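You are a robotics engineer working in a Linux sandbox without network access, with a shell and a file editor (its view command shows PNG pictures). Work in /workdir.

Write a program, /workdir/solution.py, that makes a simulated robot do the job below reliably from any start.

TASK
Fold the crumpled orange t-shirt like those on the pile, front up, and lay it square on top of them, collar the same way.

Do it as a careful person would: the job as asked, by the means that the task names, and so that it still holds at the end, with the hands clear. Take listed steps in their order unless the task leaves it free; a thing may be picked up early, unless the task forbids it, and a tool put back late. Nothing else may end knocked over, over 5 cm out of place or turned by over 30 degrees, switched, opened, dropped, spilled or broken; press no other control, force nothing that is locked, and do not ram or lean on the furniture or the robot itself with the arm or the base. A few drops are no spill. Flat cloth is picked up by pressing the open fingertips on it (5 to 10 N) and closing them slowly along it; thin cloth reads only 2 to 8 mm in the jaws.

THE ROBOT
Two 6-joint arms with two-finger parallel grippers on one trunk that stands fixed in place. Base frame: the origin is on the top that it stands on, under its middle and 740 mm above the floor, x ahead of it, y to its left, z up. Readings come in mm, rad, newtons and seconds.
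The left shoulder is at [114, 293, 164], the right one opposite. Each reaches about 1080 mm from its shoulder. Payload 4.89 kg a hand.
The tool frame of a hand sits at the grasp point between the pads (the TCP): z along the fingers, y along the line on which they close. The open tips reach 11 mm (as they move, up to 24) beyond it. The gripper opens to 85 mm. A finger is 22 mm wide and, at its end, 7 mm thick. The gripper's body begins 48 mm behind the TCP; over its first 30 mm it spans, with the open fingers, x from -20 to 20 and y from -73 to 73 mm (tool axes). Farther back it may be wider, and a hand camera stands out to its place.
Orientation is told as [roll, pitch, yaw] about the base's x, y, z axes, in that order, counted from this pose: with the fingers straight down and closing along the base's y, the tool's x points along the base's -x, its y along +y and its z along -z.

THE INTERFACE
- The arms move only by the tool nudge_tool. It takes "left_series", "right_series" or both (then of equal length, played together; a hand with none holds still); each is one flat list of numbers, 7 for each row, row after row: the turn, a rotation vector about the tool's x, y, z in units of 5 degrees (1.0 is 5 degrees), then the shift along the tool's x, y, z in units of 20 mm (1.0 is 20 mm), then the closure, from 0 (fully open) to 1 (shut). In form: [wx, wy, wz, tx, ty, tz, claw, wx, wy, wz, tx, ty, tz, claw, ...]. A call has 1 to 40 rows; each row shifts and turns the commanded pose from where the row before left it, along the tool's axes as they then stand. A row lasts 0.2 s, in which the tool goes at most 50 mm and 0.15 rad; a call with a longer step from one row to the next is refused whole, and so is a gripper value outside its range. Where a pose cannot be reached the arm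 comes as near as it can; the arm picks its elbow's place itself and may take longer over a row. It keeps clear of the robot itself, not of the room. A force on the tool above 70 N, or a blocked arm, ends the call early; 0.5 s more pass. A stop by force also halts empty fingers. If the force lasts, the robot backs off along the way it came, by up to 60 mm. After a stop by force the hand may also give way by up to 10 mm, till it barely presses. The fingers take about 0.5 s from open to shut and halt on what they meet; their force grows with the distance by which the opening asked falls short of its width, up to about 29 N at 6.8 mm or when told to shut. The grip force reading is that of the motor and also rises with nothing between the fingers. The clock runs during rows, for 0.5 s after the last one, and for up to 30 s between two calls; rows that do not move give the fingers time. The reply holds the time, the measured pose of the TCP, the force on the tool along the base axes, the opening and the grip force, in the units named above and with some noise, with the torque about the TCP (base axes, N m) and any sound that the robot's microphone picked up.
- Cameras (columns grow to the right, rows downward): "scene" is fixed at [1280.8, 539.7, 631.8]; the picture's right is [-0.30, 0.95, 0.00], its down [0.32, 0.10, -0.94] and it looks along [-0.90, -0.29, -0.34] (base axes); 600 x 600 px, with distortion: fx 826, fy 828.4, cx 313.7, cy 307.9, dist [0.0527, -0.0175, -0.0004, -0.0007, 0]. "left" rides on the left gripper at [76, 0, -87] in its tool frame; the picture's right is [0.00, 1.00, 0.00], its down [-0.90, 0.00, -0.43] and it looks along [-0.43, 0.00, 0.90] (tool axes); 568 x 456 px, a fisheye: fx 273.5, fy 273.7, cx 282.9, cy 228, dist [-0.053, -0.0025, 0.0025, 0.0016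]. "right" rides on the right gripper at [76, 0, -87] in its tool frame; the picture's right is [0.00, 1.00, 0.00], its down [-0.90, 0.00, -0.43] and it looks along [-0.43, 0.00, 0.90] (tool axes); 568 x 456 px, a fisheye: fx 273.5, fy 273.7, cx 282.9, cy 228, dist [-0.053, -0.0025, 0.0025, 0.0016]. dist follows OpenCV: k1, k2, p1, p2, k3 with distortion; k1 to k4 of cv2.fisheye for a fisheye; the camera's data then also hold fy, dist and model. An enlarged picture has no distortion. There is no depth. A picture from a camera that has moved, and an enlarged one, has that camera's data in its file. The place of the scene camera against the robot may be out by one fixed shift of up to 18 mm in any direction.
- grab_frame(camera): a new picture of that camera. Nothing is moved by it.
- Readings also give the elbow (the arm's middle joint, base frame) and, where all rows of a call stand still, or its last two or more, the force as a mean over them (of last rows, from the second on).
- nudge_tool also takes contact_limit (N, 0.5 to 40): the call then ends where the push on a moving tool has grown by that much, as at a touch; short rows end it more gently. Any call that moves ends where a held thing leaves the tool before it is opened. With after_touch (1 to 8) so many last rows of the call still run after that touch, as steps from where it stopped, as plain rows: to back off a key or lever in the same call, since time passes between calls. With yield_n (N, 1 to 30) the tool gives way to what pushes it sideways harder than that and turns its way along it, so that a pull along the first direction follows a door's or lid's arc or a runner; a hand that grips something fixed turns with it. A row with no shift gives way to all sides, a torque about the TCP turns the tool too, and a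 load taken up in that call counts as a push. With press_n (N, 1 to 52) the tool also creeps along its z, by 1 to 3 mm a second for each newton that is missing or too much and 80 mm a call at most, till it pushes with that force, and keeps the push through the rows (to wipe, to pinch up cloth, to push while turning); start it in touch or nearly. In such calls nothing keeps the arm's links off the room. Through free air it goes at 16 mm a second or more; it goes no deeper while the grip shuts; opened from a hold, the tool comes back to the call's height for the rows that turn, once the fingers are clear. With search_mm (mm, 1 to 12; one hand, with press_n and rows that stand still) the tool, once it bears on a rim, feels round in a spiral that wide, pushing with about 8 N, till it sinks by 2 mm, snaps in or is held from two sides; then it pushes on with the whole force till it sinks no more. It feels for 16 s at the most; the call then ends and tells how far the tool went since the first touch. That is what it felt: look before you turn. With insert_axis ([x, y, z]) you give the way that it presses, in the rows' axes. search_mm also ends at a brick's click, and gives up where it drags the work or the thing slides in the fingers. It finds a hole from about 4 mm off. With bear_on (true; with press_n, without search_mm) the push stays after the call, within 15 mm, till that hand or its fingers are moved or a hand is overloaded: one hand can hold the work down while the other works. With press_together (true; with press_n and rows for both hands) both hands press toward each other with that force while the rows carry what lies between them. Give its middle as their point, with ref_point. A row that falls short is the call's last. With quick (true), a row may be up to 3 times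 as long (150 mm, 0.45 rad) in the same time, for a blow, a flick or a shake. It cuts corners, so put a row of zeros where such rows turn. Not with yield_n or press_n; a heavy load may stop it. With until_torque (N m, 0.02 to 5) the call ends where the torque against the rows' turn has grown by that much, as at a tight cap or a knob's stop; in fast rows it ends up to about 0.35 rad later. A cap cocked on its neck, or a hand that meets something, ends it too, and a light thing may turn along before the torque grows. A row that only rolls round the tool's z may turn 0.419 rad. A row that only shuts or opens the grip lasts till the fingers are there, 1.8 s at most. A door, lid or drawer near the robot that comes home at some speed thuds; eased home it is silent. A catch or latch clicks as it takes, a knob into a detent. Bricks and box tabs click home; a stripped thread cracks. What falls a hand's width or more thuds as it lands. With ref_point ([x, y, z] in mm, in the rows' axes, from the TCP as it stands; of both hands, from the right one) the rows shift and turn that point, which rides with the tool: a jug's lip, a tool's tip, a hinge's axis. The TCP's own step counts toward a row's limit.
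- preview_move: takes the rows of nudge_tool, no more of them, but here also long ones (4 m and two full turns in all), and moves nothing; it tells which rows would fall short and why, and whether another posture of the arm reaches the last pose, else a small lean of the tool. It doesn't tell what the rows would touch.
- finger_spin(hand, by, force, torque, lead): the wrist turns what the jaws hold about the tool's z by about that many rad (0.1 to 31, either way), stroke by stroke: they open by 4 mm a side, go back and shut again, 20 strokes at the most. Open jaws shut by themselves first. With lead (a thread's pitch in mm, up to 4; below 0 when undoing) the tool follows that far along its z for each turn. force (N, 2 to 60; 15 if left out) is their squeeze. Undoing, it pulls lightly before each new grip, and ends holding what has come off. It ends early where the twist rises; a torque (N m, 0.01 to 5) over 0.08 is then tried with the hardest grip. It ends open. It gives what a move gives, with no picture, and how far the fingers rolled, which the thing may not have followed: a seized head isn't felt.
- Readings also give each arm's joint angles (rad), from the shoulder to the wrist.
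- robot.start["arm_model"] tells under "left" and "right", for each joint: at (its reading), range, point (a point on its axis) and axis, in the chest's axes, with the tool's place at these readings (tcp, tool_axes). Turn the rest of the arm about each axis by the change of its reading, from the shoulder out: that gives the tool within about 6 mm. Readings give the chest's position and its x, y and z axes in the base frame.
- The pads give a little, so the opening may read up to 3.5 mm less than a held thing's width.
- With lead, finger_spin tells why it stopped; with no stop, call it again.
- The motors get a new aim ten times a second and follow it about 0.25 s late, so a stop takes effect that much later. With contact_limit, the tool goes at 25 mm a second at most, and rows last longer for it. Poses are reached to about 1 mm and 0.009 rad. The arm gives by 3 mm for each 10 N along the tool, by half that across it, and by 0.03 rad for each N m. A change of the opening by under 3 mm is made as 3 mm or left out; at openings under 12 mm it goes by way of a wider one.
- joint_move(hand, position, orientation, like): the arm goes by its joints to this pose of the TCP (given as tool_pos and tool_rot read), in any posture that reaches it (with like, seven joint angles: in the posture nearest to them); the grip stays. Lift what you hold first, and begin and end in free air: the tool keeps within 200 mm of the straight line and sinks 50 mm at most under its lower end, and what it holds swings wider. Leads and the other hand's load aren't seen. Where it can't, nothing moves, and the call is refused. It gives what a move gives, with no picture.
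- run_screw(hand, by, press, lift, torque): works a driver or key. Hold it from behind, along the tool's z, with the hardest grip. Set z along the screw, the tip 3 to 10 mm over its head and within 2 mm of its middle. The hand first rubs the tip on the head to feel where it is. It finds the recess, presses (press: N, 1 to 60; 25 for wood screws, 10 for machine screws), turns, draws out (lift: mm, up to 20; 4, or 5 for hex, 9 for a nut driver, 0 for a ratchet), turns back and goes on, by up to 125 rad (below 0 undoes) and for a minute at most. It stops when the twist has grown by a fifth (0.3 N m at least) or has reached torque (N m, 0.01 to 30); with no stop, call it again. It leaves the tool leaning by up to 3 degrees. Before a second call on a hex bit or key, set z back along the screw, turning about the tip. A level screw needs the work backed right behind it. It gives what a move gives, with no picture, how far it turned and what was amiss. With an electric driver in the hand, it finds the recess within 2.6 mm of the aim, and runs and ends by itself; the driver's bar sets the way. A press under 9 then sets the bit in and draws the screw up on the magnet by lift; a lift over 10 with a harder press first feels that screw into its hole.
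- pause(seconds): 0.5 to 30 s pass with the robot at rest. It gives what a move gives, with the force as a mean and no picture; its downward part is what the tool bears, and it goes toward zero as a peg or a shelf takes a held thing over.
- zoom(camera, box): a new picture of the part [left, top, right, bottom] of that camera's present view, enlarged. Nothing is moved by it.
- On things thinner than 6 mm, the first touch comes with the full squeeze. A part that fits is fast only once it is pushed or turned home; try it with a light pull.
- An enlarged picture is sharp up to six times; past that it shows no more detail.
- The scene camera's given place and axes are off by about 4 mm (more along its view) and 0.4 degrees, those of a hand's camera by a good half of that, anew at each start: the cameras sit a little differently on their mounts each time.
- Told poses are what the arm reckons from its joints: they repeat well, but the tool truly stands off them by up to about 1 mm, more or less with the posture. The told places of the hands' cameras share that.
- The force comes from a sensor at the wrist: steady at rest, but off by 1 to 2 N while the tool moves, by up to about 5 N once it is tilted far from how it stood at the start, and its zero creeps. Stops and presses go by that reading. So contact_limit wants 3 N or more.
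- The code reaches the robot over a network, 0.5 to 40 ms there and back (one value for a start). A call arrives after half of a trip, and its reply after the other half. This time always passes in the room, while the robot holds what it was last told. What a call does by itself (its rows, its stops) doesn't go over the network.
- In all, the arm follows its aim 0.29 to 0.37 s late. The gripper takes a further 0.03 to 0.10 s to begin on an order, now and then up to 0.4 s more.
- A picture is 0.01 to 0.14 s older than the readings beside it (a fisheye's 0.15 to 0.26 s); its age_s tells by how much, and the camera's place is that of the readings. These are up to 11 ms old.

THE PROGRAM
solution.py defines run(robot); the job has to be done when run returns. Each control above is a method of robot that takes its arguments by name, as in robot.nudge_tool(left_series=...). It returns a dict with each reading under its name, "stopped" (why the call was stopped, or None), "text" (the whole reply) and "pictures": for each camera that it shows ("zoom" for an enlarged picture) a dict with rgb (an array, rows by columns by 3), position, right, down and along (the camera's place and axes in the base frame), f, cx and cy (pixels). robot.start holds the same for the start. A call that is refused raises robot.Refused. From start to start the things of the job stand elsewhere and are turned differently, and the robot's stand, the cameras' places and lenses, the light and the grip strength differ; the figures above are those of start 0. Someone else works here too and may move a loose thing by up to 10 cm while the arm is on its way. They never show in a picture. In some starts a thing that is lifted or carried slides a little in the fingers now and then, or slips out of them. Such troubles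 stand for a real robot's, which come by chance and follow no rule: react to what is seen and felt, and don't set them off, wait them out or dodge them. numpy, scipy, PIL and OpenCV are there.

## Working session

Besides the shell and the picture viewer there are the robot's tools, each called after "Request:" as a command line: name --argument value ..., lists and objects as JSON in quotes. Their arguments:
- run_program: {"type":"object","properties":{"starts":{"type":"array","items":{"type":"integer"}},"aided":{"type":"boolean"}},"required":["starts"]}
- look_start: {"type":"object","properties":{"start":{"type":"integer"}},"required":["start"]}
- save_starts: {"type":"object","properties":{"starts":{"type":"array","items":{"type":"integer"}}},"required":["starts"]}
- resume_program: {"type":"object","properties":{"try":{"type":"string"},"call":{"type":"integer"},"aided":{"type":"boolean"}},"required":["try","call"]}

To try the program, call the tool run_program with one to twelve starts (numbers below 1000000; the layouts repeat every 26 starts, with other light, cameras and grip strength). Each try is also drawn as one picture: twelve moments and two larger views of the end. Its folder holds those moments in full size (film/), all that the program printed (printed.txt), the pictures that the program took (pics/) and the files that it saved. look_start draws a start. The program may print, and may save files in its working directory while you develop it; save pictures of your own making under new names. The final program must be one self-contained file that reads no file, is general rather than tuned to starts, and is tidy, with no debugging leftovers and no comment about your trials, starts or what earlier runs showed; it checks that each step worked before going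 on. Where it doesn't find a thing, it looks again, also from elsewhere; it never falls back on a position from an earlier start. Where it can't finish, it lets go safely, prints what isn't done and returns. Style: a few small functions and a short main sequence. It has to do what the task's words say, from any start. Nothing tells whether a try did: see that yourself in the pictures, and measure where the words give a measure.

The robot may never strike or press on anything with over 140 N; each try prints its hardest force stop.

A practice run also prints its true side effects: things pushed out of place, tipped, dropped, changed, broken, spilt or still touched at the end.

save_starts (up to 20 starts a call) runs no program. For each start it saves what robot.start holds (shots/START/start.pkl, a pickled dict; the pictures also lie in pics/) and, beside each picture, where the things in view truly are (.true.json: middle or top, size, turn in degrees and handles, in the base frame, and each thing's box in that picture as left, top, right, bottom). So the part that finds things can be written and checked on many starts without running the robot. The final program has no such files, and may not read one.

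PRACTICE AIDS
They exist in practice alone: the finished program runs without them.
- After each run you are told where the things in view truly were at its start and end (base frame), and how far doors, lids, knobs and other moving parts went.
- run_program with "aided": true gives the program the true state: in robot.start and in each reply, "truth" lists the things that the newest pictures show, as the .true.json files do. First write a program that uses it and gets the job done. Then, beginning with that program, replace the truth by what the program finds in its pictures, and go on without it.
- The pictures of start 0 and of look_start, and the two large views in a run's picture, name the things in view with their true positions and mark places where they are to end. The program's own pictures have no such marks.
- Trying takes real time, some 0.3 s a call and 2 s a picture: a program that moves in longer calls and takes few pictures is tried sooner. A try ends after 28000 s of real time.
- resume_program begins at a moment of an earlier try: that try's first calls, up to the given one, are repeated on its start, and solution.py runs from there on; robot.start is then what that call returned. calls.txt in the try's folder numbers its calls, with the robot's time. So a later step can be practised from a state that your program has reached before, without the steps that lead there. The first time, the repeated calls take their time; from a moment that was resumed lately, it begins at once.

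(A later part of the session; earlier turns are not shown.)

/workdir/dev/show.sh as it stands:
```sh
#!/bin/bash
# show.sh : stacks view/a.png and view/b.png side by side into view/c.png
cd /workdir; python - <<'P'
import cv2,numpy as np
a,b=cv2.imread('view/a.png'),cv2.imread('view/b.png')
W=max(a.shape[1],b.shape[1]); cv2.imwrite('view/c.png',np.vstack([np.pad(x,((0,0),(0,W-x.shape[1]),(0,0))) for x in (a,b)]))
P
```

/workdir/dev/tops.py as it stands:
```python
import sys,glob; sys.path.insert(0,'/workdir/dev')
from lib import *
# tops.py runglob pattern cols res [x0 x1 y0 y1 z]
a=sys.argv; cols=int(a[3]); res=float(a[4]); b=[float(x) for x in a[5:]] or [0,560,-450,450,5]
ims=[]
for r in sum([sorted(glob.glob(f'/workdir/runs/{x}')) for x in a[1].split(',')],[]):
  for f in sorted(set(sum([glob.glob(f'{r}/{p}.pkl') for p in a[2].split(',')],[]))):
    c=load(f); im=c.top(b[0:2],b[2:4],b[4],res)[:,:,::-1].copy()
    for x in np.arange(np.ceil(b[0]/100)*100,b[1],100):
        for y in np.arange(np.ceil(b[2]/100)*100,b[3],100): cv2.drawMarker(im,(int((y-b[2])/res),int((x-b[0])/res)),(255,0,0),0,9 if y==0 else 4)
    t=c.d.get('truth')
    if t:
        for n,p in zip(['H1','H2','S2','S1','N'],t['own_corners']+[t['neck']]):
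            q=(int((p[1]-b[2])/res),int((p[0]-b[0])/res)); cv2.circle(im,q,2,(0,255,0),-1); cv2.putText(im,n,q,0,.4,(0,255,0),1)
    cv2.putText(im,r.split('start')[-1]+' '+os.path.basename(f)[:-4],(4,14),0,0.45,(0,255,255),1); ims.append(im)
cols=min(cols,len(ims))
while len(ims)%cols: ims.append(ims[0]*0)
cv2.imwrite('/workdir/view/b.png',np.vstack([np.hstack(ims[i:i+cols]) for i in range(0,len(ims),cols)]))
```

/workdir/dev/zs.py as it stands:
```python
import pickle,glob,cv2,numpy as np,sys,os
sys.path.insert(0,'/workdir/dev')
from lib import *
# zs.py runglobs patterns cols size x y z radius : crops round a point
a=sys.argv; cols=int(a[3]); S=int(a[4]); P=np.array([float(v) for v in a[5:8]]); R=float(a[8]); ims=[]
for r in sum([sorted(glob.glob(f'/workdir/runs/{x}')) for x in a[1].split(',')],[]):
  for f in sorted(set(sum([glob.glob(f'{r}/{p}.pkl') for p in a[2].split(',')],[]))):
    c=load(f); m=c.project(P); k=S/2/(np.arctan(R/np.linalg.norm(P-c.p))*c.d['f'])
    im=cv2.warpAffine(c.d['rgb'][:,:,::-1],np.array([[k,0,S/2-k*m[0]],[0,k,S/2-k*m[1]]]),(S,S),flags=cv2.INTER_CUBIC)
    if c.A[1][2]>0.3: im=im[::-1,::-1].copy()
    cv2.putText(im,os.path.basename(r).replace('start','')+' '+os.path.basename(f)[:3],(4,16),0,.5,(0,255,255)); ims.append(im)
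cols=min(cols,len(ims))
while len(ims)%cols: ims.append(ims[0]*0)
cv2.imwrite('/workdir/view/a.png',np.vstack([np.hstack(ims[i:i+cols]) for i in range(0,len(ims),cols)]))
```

```bash
cd /workdir; for n in 014 015 016; do head -1 runs/$n*/log.txt; tail -n +8 runs/$n*/log.txt | grep -v right$ | grep -E 'mv6|p0[2-9]|p1|END|!!' | cut -c1-125; done; python dev/zs.py '014_*,015_*,016_*' 'p02*scene*,p04*scene*,p05*scene*' 9 210 330 130 40 290; python dev/tops.py '014_*,015_*,016_*' 'p03*left*' 3 1.6 100 500 -250 300 20; bash dev/show.sh; cp view/c.png view/b.png;  python dev/zs.py '014_*,015_*' 'p0[7-9]*,p1*' 5 340 300 660 50 300; bash dev/show.sh
```

```text
variant 2 02:53:51
  #7 mv6 t=135.9 r=286 L[ 411 -137   28] F[-1.5  0.8  6. ] w3.1 R[ 197 -135   28] F[0.2 0.7 8. ] w7.7 
  #9 p02 scene [[223, 127, 2], [356, 138, 5], [241, 94, 27], [322, 86, 10], [304, 202, 2]] 45.0
  #12 p03 left [[223, 127, 2], [356, 139, 4], [240, 94, 27], [322, 86, 10], [303, 202, 2]] 45.0
  #14 mv6 t=151.3 r=587 L[412  98  32] F[-4.8 -2.3 12.4] w7.7 
  #16 p04 scene [[280, 212, 1], [387, 291, 2], [308, 201, 26], [383, 224, 8], [316, 320, 2]] 49.0
  #17 mv6 t=157.2 r=702 L[425 422  36] F[-0.3 -3.   0.9] w6.6 R[438 112  38] F[0.  0.6 0. ] w3.1 
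  #18 p05 scene [[292, 306, 1], [369, 414, 2], [322, 305, 26], [386, 351, 8], [292, 419, 2]] 50.0
  #20 p06 scene [[248, 577, 21], [284, 725, 41], [272, 611, 70], [297, 666, 52], [223, 646, 47]] 100.0
  #29 p09 left [[247, 580, 25], [222, 775, 43], [228, 666, 58], [254, 699, 54], [174, 695, 41]] 93.0
END 172.2
variant 0 03:13:44
  #7 mv6 t=131.6 r=158 L[ 408 -134   29] F[-1.5 -0.3  5.8] w4.9 R[ 197 -133   28] F[0.4 0.6 8. ] w3.5 
  #9 p02 scene [[220, 108, 2], [324, 122, 5], [229, 82, 30], [328, 84, 11], [308, 201, 2]] 41.0
  #12 p03 left [[221, 109, 2], [323, 123, 3], [230, 88, 30], [327, 88, 10], [309, 202, 2]] 41.0
  #14 mv6 t=146.8 r=611 L[414 101  34] F[-4.2 -0.1 13.9] w8.0 
  #16 p04 scene [[294, 186, 2], [373, 250, 1], [314, 176, 30], [395, 227, 10], [314, 317, 2]] 50.0
  #17 mv6 t=151.0 r=708 L[422 425  35] F[-1.1 -2.4  3.1] w7.3 
  #18 p05 scene [[322, 278, 2], [371, 368, 1], [345, 278, 30], [400, 356, 10], [291, 408, 2]] 51.0
  #20 p06 scene [[353, 322, 2], [373, 425, 2], [376, 330, 30], [404, 419, 10], [291, 442, 2]] 77.0
  #30 p10 left [[258, 600, 41], [218, 755, 50], [267, 684, 68], [257, 769, 50], [150, 717, 41]] 88.0
END 165.9
variant 1 03:34:15
  #7 mv6 t=135.9 r=249 L[ 408 -135   29] F[-0.7  1.9  8.5] w8.0 R[ 197 -133   28] F[0.8 0.3 7.8] w3.1 
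  #9 p02 scene [[212, 46, 1], [314, 48, 1], [224, 85, 34], [332, 76, 24], [306, 200, 2]] 44.0
  #12 p03 left [[212, 46, 1], [314, 48, 1], [223, 85, 34], [331, 77, 23], [306, 200, 2]] 44.0
  #14 mv6 t=156.1 r=663 L[408 101  29] F[-2.  -0.2  4.8] w5.9 
  #16 p04 scene [[252, 62, 1], [333, 128, 1], [244, 109, 33], [329, 167, 14], [234, 248, 2]] 50.0
  #18 p05 scene [[308, 101, 1], [337, 202, 1], [276, 135, 33], [310, 232, 14], [185, 243, 2]] 50.0
  #20 p06 scene [[319, 124, 1], [337, 226, 2], [282, 156, 34], [308, 254, 15], [180, 254, 2]] 50.0
  #29 p09 left [[319, 124, 1], [337, 226, 1], [281, 155, 33], [309, 253, 15], [180, 254, 2]] 47.0
END 174.9
```

View /workdir/view/c.png

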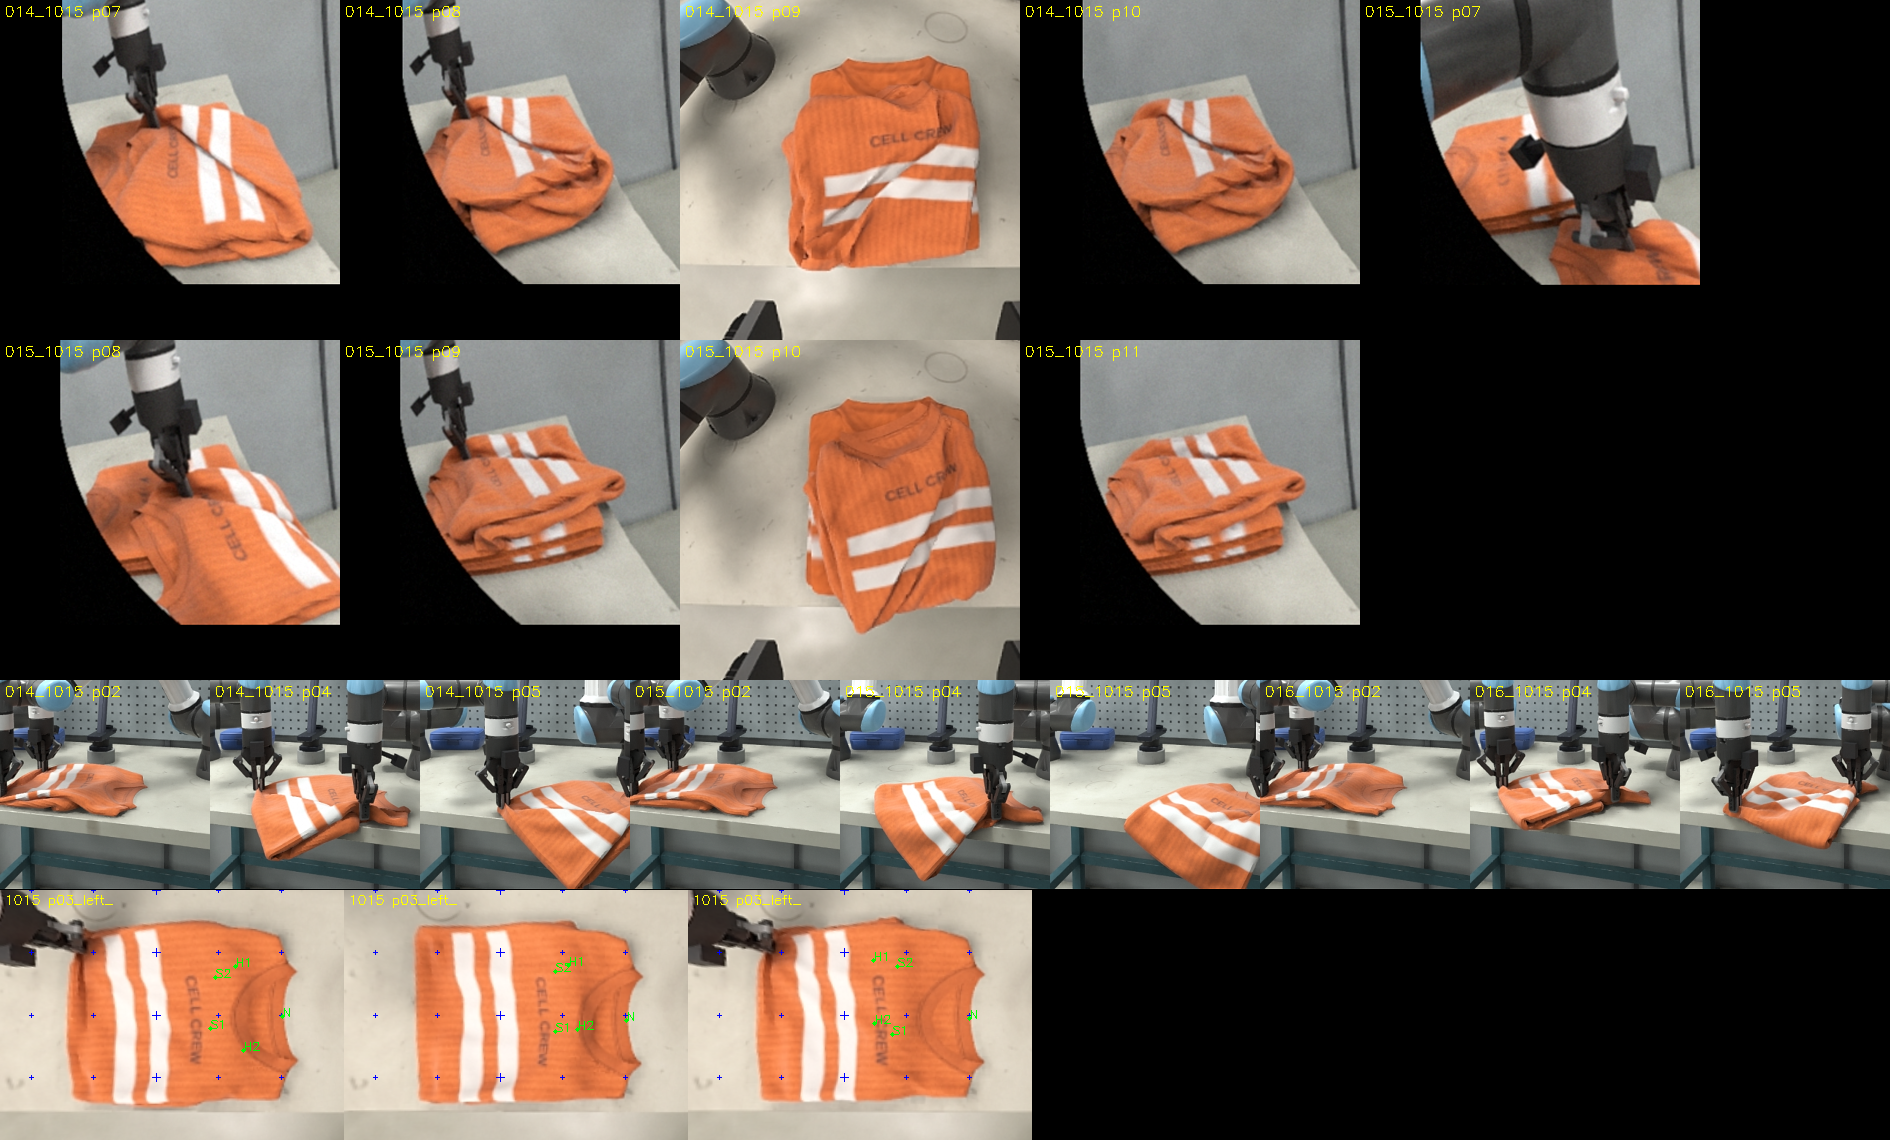

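```bash
cd /workdir && cat src/a_core.py src/b_see.py
```

```text
from collections import namedtuple
from itertools import product

import cv2
import numpy as np
from scipy import ndimage as ndi
from scipy.interpolate import CubicHermiteSpline
from scipy.spatial.transform import Rotation as Rot

HANDS = ("left", "right")
SIDE = {"left": 1, "right": -1}
OTHER = {"left": "right", "right": "left"}
EX, EY, EZ = np.eye(3)
FINGERS_DOWN = np.diag([-1.0, 1, -1])

# The right arm; the left one is its mirror image.
SHOULDER = np.array([60.0, -420, 164])
UPPER_ARM, FOREARM, WRIST_OFFSET, WRIST, TOOL = 425, 392, 134, 100, 242
JOINT_RANGE = np.array([[-2.96, 2.96], [-1.65, 1.95], [0.15, 2.86], [-1.15, 4.76], [0.25, 2.89], [-3.05, 3.05]])
REAR_BOUND = -255
OPEN, SHUT = 85, 0
CAMERA_MOUNT = np.array([76.0, 0, -87])


class Setback(Exception):
    """A step did not work out."""


def require(condition, trouble):
    if not condition:
        raise Setback(trouble)


# ---------------------------------------------------------------- geometry

def vec(*values):
    return np.array(values, float)


def norm(v):
    return np.linalg.norm(v, axis=-1)


def unit(v):
    v = np.asarray(v, float)
    return v / (norm(v)[..., None] + 1e-12)


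def at(point, z):
    return vec(point[0], point[1], z)


def turn(axis, degrees):
    return Rot.from_rotvec(unit(axis) * np.radians(degrees)).as_matrix()


def heading(degrees):
    return vec(np.cos(np.radians(degrees)), np.sin(np.radians(degrees)))


def bearing_of(direction):
    return np.degrees(np.arctan2(direction[1], direction[0]))


def left_of(direction):
    return vec(-direction[1], direction[0])


def tilted(axes, toward, degrees):
    """The tool's axes with the fingers swung toward a level direction."""
    return turn(np.cross(-EZ, at(toward, 0)), degrees) @ axes


def tool_axes(fingers, camera_side):
    z = unit(fingers)
    x = unit(camera_side - z * np.dot(camera_side, z))
    return np.column_stack([x, np.cross(z, x), z])


# ---------------------------------------------------------------- arm model

def mirror(hand):
    return vec(1, -SIDE[hand], 1)


def joints_for(hand, p, R):
    """Joint angles for tool poses (elbow up); NaN where out of reach."""
    m = mirror(hand)
    p, R = np.reshape(p, (-1, 3)) * m, np.reshape(R, (-1, 3, 3)) * np.outer(m, m)
    z = R[:, :, 2]
    w = p - TOOL * z - SHOULDER
    with np.errstate(invalid="ignore"):
        q1 = np.arctan2(w[:, 1], w[:, 0]) - np.arcsin(WRIST_OFFSET / norm(w[:, :2]))
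        out = np.column_stack([np.cos(q1), np.sin(q1), 0 * q1])
        across = np.cross(EZ, out)
        a = unit(np.cross(z, across))
        x, y = ((w - WRIST * a) * out).sum(1), w[:, 2] - WRIST * a[:, 2]
        q3 = np.arccos((x * x + y * y - UPPER_ARM ** 2 - FOREARM ** 2) / (2 * UPPER_ARM * FOREARM))
    q2 = np.arctan2(x, y) - np.arctan2(FOREARM * np.sin(q3), UPPER_ARM + FOREARM * np.cos(q3))
    q4 = (q2 + q3 + np.arctan2(a[:, 2], (a * out).sum(1)) + 1.335) % (2 * np.pi) - 1.335
    q5 = np.arccos(np.clip((z * across).sum(1), -1, 1))
    q6 = np.arctan2((a * R[:, :, 1]).sum(1), -(a * R[:, :, 0]).sum(1))
    return np.column_stack([q1, q2, q3, q4, q5, q6])


def skeleton(hand, q):
    """The arm's corner points from the shoulder to the TCP, and the tool's axes."""
    q1, q2, q3, q4, q5, q6 = np.reshape(q, (-1, 6)).T[:, :, None]
    out = np.cos(q1) * EX + np.sin(q1) * EY
    across = np.cross(EZ, out)

    def ray(angle):
        return np.sin(angle) * out + np.cos(angle) * EZ

    a = ray(q2 + q3 - q4 + np.pi / 2)
    z = np.cos(q5) * across + np.sin(q5) * np.cross(across, a)
    x = np.sin(q6) * np.cross(z, -a) - np.cos(q6) * a
    links = [SHOULDER + 0 * a, 138 * across, UPPER_ARM * ray(q2), -131 * across, FOREARM * ray(q2 + q3),
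             127 * across, WRIST * a, TOOL * z]
    m = mirror(hand)
    return np.cumsum(np.stack(links, 1), 1) * m, np.stack([x, np.cross(z, x), z], -1) * np.outer(m, m)


def rod(a, b, radius, count):
    centres = np.linspace(a, b, count, axis=-2)
    return np.concatenate([centres, np.full(centres.shape[:-1] + (1,), radius)], -1)


MAST = np.vstack([rod(vec(0, 0, 110), vec(-190, 0, 860), 18, 22), rod(vec(-80, 0, 100), vec(65, 0, 100), 30, 5),
                  [[-195, 0, 900, 60], [0, 0, 30, 50]]])


def arm_balls(hand, q):
    """Balls (x, y, z, radius) that cover the upper arm, the forearm, the wrist and the gripper."""
    P, R = skeleton(hand, q)

    def link(i, radius, count):
        return rod(P[:, i], P[:, i + 1], radius, count)

    def on_tool(a, b, radius, count):
        return rod(P[:, 7] + R @ vec(*a), P[:, 7] + R @ vec(*b), radius, count)

    gripper = [on_tool((0, 0, -200), (0, 0, -100), 42, 4), on_tool((0, -48, -62), (0, 48, -62), 24, 4),
               on_tool((86, 0, -105), (86, 0, -105), 32, 1), on_tool((0, 0, -25), (0, 0, 5), 18, 2)]
    return (np.hstack([link(0, 66, 4), link(1, 48, 9), link(2, 66, 3)]), link(3, 42, 9),
            np.hstack([link(4, 48, 4), link(5, 48, 3)]), np.hstack(gripper))


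def gap(a, b):
    a, b = a[..., :, None, :], b[..., None, :, :]
    return (norm(a[..., :3] - b[..., :3]) - a[..., 3] - b[..., 3]).min((-1, -2))


def margins(hand, q, front_bound):
    q = np.reshape(q, (-1, 6))
    upper, fore, wrist, gripper = parts = arm_balls(hand, q)
    whole, end = np.hstack(parts), np.hstack([wrist, gripper])
    foot = rod(at(SHOULDER, 10) * mirror(hand), SHOULDER * mirror(hand), 72, 4)
    return dict(joint=300 * np.minimum(q - JOINT_RANGE[:, 0], JOINT_RANGE[:, 1] - q).min(1),
                back=(whole[..., 0] - whole[..., 3]).min(1) - REAR_BOUND,
                front=front_bound - (whole[..., 0] + whole[..., 3]).max(1),
                table=(whole[:, :-2, 2] - whole[:, :-2, 3]).min(1),
                mast=gap(whole, MAST), foot=gap(end, foot), upper=gap(end, upper), fore=gap(gripper, fore))


def clearance(hand, q, front_bound):
    """How far (mm) each posture keeps from the joints' ends, the bench, the workspace's bounds and the robot."""
    return np.nan_to_num(np.min(list(margins(hand, q, front_bound).values()), 0), nan=-999)


def clearance_between(q_left, q_right):
    return gap(np.hstack(arm_balls("left", q_left)), np.hstack(arm_balls("right", q_right)))


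# ---------------------------------------------------------------- pictures

CELL = 2.0
BENCH = np.stack(np.meshgrid(np.arange(-200, 760, CELL), np.arange(-1100, 1100, CELL), indexing="ij"), -1)
FINGERS_ROW = 38


def disc(radius):
    return cv2.getStructuringElement(cv2.MORPH_ELLIPSE, (2 * int(radius) + 1,) * 2)


def morph(mask, operation, radius):
    return cv2.morphologyEx(mask.astype(np.uint8), operation, disc(radius)) > 0


def blobs(mask, least):
    """The connected parts of a mask, the largest first."""
    labels, _ = ndi.label(mask)
    sizes = np.bincount(labels[mask], minlength=1)
    return [labels == i for i in np.argsort(-sizes) if sizes[i] >= least]


def lifted(points, z):
    return np.concatenate([points, np.full(points.shape[:-1] + (1,), float(z))], -1)


def orange_in(rgb):
    red, green, blue = np.log(cv2.GaussianBlur(rgb.astype(np.float32), (0, 0), 0.8) + 4).transpose(2, 0, 1)
    redness, yellowness = red - green, green - blue
    grey = (red > np.log(60)) & (abs(redness) < 0.2)
    cast = np.median(redness[grey]) if grey.any() else 0
    return (redness - cast > 0.35) & (yellowness > 0.12) & (red > np.log(28))


class View:
    """A hand camera's picture together with the camera's place."""

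    def __init__(self, data):
        self.rgb = data["rgb"]
        self.position = np.array(data["position"], float)
        self.axes = np.array([data["right"], data["down"], data["along"]], float)
        self.focal, self.centre = vec(data["f"], data["fy"]), vec(data["cx"], data["cy"])
        self.distortion = [*data["dist"][::-1], 1]
        self.orange = orange_in(self.rgb)

    def project(self, points):
        local = (points - self.position) @ self.axes.T
        angle = np.minimum(np.arctan2(norm(local[..., :2]), local[..., 2]), 1.6)
        radius = angle * np.polyval(self.distortion, angle ** 2)
        return unit(local[..., :2]) * radius[..., None] * self.focal + self.centre

    def sample(self, image, points):
        pixels = self.project(points).astype(np.float32)
        return cv2.remap(image.astype(np.float32), pixels[..., 0], pixels[..., 1], cv2.INTER_LINEAR)

    def unhidden(self):
        """The pixels inside the lens's circle and ahead of the fingers."""
        offset = np.dstack(np.indices(self.orange.shape)[::-1]) - self.centre
        return (norm(offset) < self.focal[0]) & (offset[..., 1] < FINGERS_ROW)


class Patch:
    """Cloth as seen from above, on the grid of the bench."""

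    def __init__(self, mask, orange):
        self.mask = mask
        self.points = BENCH[mask]
        self.centre = self.points.mean(0)
        self.area = len(self.points) * CELL ** 2
        self.stripes = BENCH[morph(mask & ~orange, cv2.MORPH_OPEN, 4)]
        contours, _ = cv2.findContours(mask.astype(np.uint8), cv2.RETR_EXTERNAL, cv2.CHAIN_APPROX_NONE)
        columns, rows = max(contours, key=len)[:, 0].T
        self.outline = BENCH[rows, columns]

    def end(self, through, direction, band=8):
        """Where the cloth ends along a line."""
        offsets = self.points - through
        near = abs(offsets @ left_of(direction)) < band
        require(near.any(), "the cloth is not where it should lie")
        return through + direction * (offsets[near] @ direction).max()


def patches(views, z):
    """The pieces of cloth that all views agree on at a height, the largest first."""
    points = lifted(BENCH, z)
    orange = np.array([view.sample(view.orange, points) > 0.5 for view in views])
    seen = np.array([view.sample(view.unhidden(), points) > 0.5 for view in views])
    orange = orange.any(0) & (orange | ~seen).all(0)
    cloth = ndi.binary_fill_holes(morph(morph(orange, cv2.MORPH_OPEN, 1), cv2.MORPH_CLOSE, 12))
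    return [Patch(mask, orange) for mask in blobs(cloth, 8000 / CELL ** 2)]


def bench_edge(views):
    """The x at which the bench's top ends: the long straight line that all views put in one place."""
    points = lifted(BENCH[BENCH[:, 0, 0] > 250, ::2], 0)
    scores = []
    for view in views:
        shade = view.sample(np.log(view.rgb.mean(2) + 4), points)
        usable = view.sample(morph(view.unhidden() & ~view.orange, cv2.MORPH_ERODE, 4), points) > 0.5
        step = abs(ndi.gaussian_filter(shade, (1.5, 5), order=(1, 0))) * usable
        near = abs(points[0, :, 1] - view.position[1]) < 450
        scores.append(np.percentile(step[:, near], 60, axis=1))
    score = ndi.gaussian_filter1d(np.min(ndi.maximum_filter1d(scores, 5), 0), 2)
    return points[score.argmax(), 0, 0] if score.max() > 0.004 else None


Rectangle = namedtuple("Rectangle", "centre collar length width")


def folded_shape(patch):
    """A folded shirt's rectangle; the collar lies at the end away from the stripes."""
    centre, size, angle = cv2.minAreaRect(patch.outline.astype(np.float32))
    along = heading(angle if size[0] > size[1] else angle + 90)
    require(len(patch.stripes) > 500, "no stripes show on the folded shirt")
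    collar = along * np.sign((centre - patch.stripes.mean(0)) @ along)
    return Rectangle(vec(*centre), collar, max(size), min(size))


def lowest_corner(views, holder):
    """A point just above the lowest tip of the cloth that hangs from a hand, carved out of its outlines."""
    across = np.arange(-220, 220, 4.0)
    level = np.stack(np.meshgrid(across, across), -1) + holder[:2]
    shapes = [morph(np.any(blobs(view.orange, 600)[:1] or [view.orange], 0), cv2.MORPH_CLOSE, 5) for view in views]
    shapes = [morph(shape, cv2.MORPH_DILATE, 1) for shape in shapes]

    def sections(z):
        points = lifted(level, z)
        inside = np.all([view.sample(shape, points) > 0.5 for view, shape in zip(views, shapes)], 0)
        return [points[mask] for mask in blobs(inside, 3)]

    for z in np.arange(max(holder[2] - 820, 120), holder[2] - 200, 4):
        for tip in sections(z):
            near = [point for part in sections(z + 20) for point in part[norm(part - tip.mean(0)) < 45]]
            if near:
                return np.mean(near, 0)
    raise Setback("the hanging shirt is not in sight")
```

```bash
cd /workdir && cat src/c_move.py
```

```text
# ---------------------------------------------------------------- motion

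Goal = namedtuple("Goal", "position axes opening", defaults=(None, None, None))
Leg = namedtuple("Leg", "goals step by_joints eased rows", defaults=(48, False, False, 1))


def flight(goals, step=90, eased=False):
    """A fast leg through free air, along the joints."""
    return Leg(goals, step, by_joints=True, eased=eased)


def rest(seconds):
    return Leg({}, rows=round(seconds / 0.2))


def poses_between(hand, a, b, fractions, by_joints):
    t = fractions[:, None]
    if by_joints:
        qa, qb = joints_for(hand, a.position, a.axes), joints_for(hand, b.position, b.axes)
        require(not np.isnan(qb).any(), "a place is out of reach")
        points, axes = skeleton(hand, qa + (qb - qa) * t)
        return points[:, -1], axes
    whole_turn = Rot.from_matrix(a.axes.T @ b.axes).as_rotvec()
    return a.position + (b.position - a.position) * t, a.axes @ Rot.from_rotvec(whole_turn * t).as_matrix()


def timing(leg, starts, ends):
    """How much of a leg is done after each of its rows."""
    rows = leg.rows
    for hand in starts:
        points, axes = poses_between(hand, starts[hand], ends[hand], np.linspace(0, 1, 11), leg.by_joints)
        turns = Rot.from_matrix(axes[:-1].transpose(0, 2, 1) @ axes[1:]).magnitude()
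        rows = max(rows, 10 * norm(np.diff(points, axis=0)).max() / leg.step, 10 * turns.max() / 0.33)
    count = np.arange(1, np.ceil(rows - 1e-6) + 1 + 2 * leg.eased)
    speed = np.minimum(np.minimum(count, count[::-1]), 3 if leg.eased else 1)
    return np.cumsum(speed) / speed.sum()


def series_for(start, path):
    rows = []
    for a, b in zip([start] + path, path):
        rotation = Rot.from_matrix(a.axes.T @ b.axes).as_rotvec(degrees=True)
        rows.append([*rotation / 5, *a.axes.T @ (b.position - a.position) / 20, np.clip(1 - b.opening / OPEN, 0, 1)])
    return np.array(rows)


class Arms:
    """The two arms; every path is checked against the arm model before it is run."""

    def __init__(self, robot):
        self.robot, self.state = robot, robot.start
        self.opening = dict.fromkeys(HANDS, OPEN)
        self.front_bound = 660

    def position(self, hand):
        return vec(*self.state[hand + "_tool_pos"])

    def axes(self, hand):
        return Rot.from_euler("xyz", self.state[hand + "_tool_rot"]).as_matrix() @ FINGERS_DOWN

    def pose(self, hand):
        return Goal(self.position(hand), self.axes(hand), self.opening[hand])

    def joints(self, hand):
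        return joints_for(hand, self.position(hand), self.axes(hand))

    def force(self, hand):
        return vec(*self.state[hand + "_contact_force"])

    def holds(self, hand):
        return self.opening[hand] == SHUT and self.state[hand + "_width"] > 0.9

    def span(self):
        return norm(self.position("left") - self.position("right"))

    def look(self, hand):
        return View(self.robot.grab_frame(camera=hand)["pictures"][hand])

    def room(self, hand, points, axes, alone=False):
        points = np.reshape(points, (-1, 3))
        joints = {hand: joints_for(hand, points, [axes] * len(points)), OTHER[hand]: self.joints(OTHER[hand])}
        apart = np.inf if alone else np.nan_to_num(clearance_between(joints["left"], joints["right"])).min()
        return min(clearance(hand, joints[hand], self.front_bound).min(), apart)

    def roomiest(self, hand, points, options, enough=25, alone=False):
        """The first of the tool's orientations that leaves enough room at all points, or else the best."""
        rooms = []
        for axes in options:
            rooms.append(self.room(hand, points, axes, alone))
            if rooms[-1] >= enough:
                break
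        return options[np.argmax(rooms)]

    def choose(self, points, options, enough=20):
        """The tools' orientations, the earliest among their options, that leave room at the hands' points."""
        joints = {hand: self.joints(hand)[None] for hand in HANDS}
        rooms = {hand: vec(enough) for hand in HANDS}
        for hand in points:
            places = np.reshape(points[hand], (-1, 3))
            joints[hand] = np.array([joints_for(hand, places, [axes] * len(places)) for axes in options[hand]])
            rooms[hand] = clearance(hand, joints[hand], self.front_bound).reshape(-1, len(places)).min(1)
        best, most = (0, 0), -np.inf
        for i, j in sorted(np.ndindex(len(rooms["left"]), len(rooms["right"])), key=sum):
            room = min(rooms["left"][i], rooms["right"][j], enough)
            if room > most:
                room = min(room, clearance_between(joints["left"][i], joints["right"][j]).min())
                best, most = ((i, j), room) if room > most else (best, most)
        return {hand: options[hand][index] for hand, index in zip(HANDS, best) if hand in points}

    def fitted(self, goals):
        """The goals with the tools leaned just enough to leave room."""
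        leans = sorted(product(range(-40, 41, 10), repeat=2), key=norm)
        options = {hand: [tilted(goal.axes, lean, norm(lean)) for lean in leans] for hand, goal in goals.items()}
        axes = self.choose({hand: goal.position for hand, goal in goals.items()}, options, 15)
        return {hand: goal._replace(axes=axes[hand]) for hand, goal in goals.items()}

    def paths(self, legs):
        hands = [hand for hand in HANDS if any(hand in leg.goals for leg in legs)]
        starts, paths = {hand: self.pose(hand) for hand in hands}, {hand: [] for hand in hands}
        for leg in legs:
            ends = {hand: Goal(*[old if new is None else new for old, new in zip(start, leg.goals.get(hand, start))])
                    for hand, start in starts.items()}
            fractions = timing(leg, starts, ends)
            for hand, (a, b) in zip(hands, zip(starts.values(), ends.values())):
                openings = np.round(a.opening + (b.opening - a.opening) * fractions, 2)
                paths[hand] += map(Goal, *poses_between(hand, a, b, fractions, leg.by_joints), openings)
            starts = ends
        return paths

    def is_clear(self, paths):
        joints = {hand: self.joints(hand) for hand in HANDS}
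        apart = clearance_between(*joints.values())[0]
        for hand, path in paths.items():
            now = clearance(hand, joints[hand], self.front_bound)[0]
            joints[hand] = joints_for(hand, [pose.position for pose in path], [pose.axes for pose in path])
            if clearance(hand, joints[hand], self.front_bound).min() < min(0, now - 3):
                return False
        return clearance_between(*joints.values()).min() > min(0, apart - 3)

    def can(self, *legs):
        try:
            return self.is_clear(self.paths(legs))
        except Setback:
            return False

    def move(self, *legs, **options):
        paths = self.paths(legs)
        require(self.is_clear(paths), "an arm has no room for a move")
        for first in range(0, max(map(len, paths.values())), 40):
            self.play({hand: path[first:first + 40] for hand, path in paths.items()}, options)

    def play(self, paths, options):
        series = {hand + "_series": series_for(self.pose(hand), path) for hand, path in paths.items()}
        if any(norm(rows[:, :3]).max() > 1.7 or norm(rows[:, 3:6]).max() > 2.47 for rows in series.values()):
            options = dict(options, quick=True)
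        self.state = self.robot.nudge_tool(**{name: rows.ravel().tolist() for name, rows in series.items()}, **options)
        self.opening.update({hand: path[-1].opening for hand, path in paths.items()})
        if "contact_limit" not in options:
            require(not self.state["stopped"], f"a move was stopped: {self.state['stopped']}")
```

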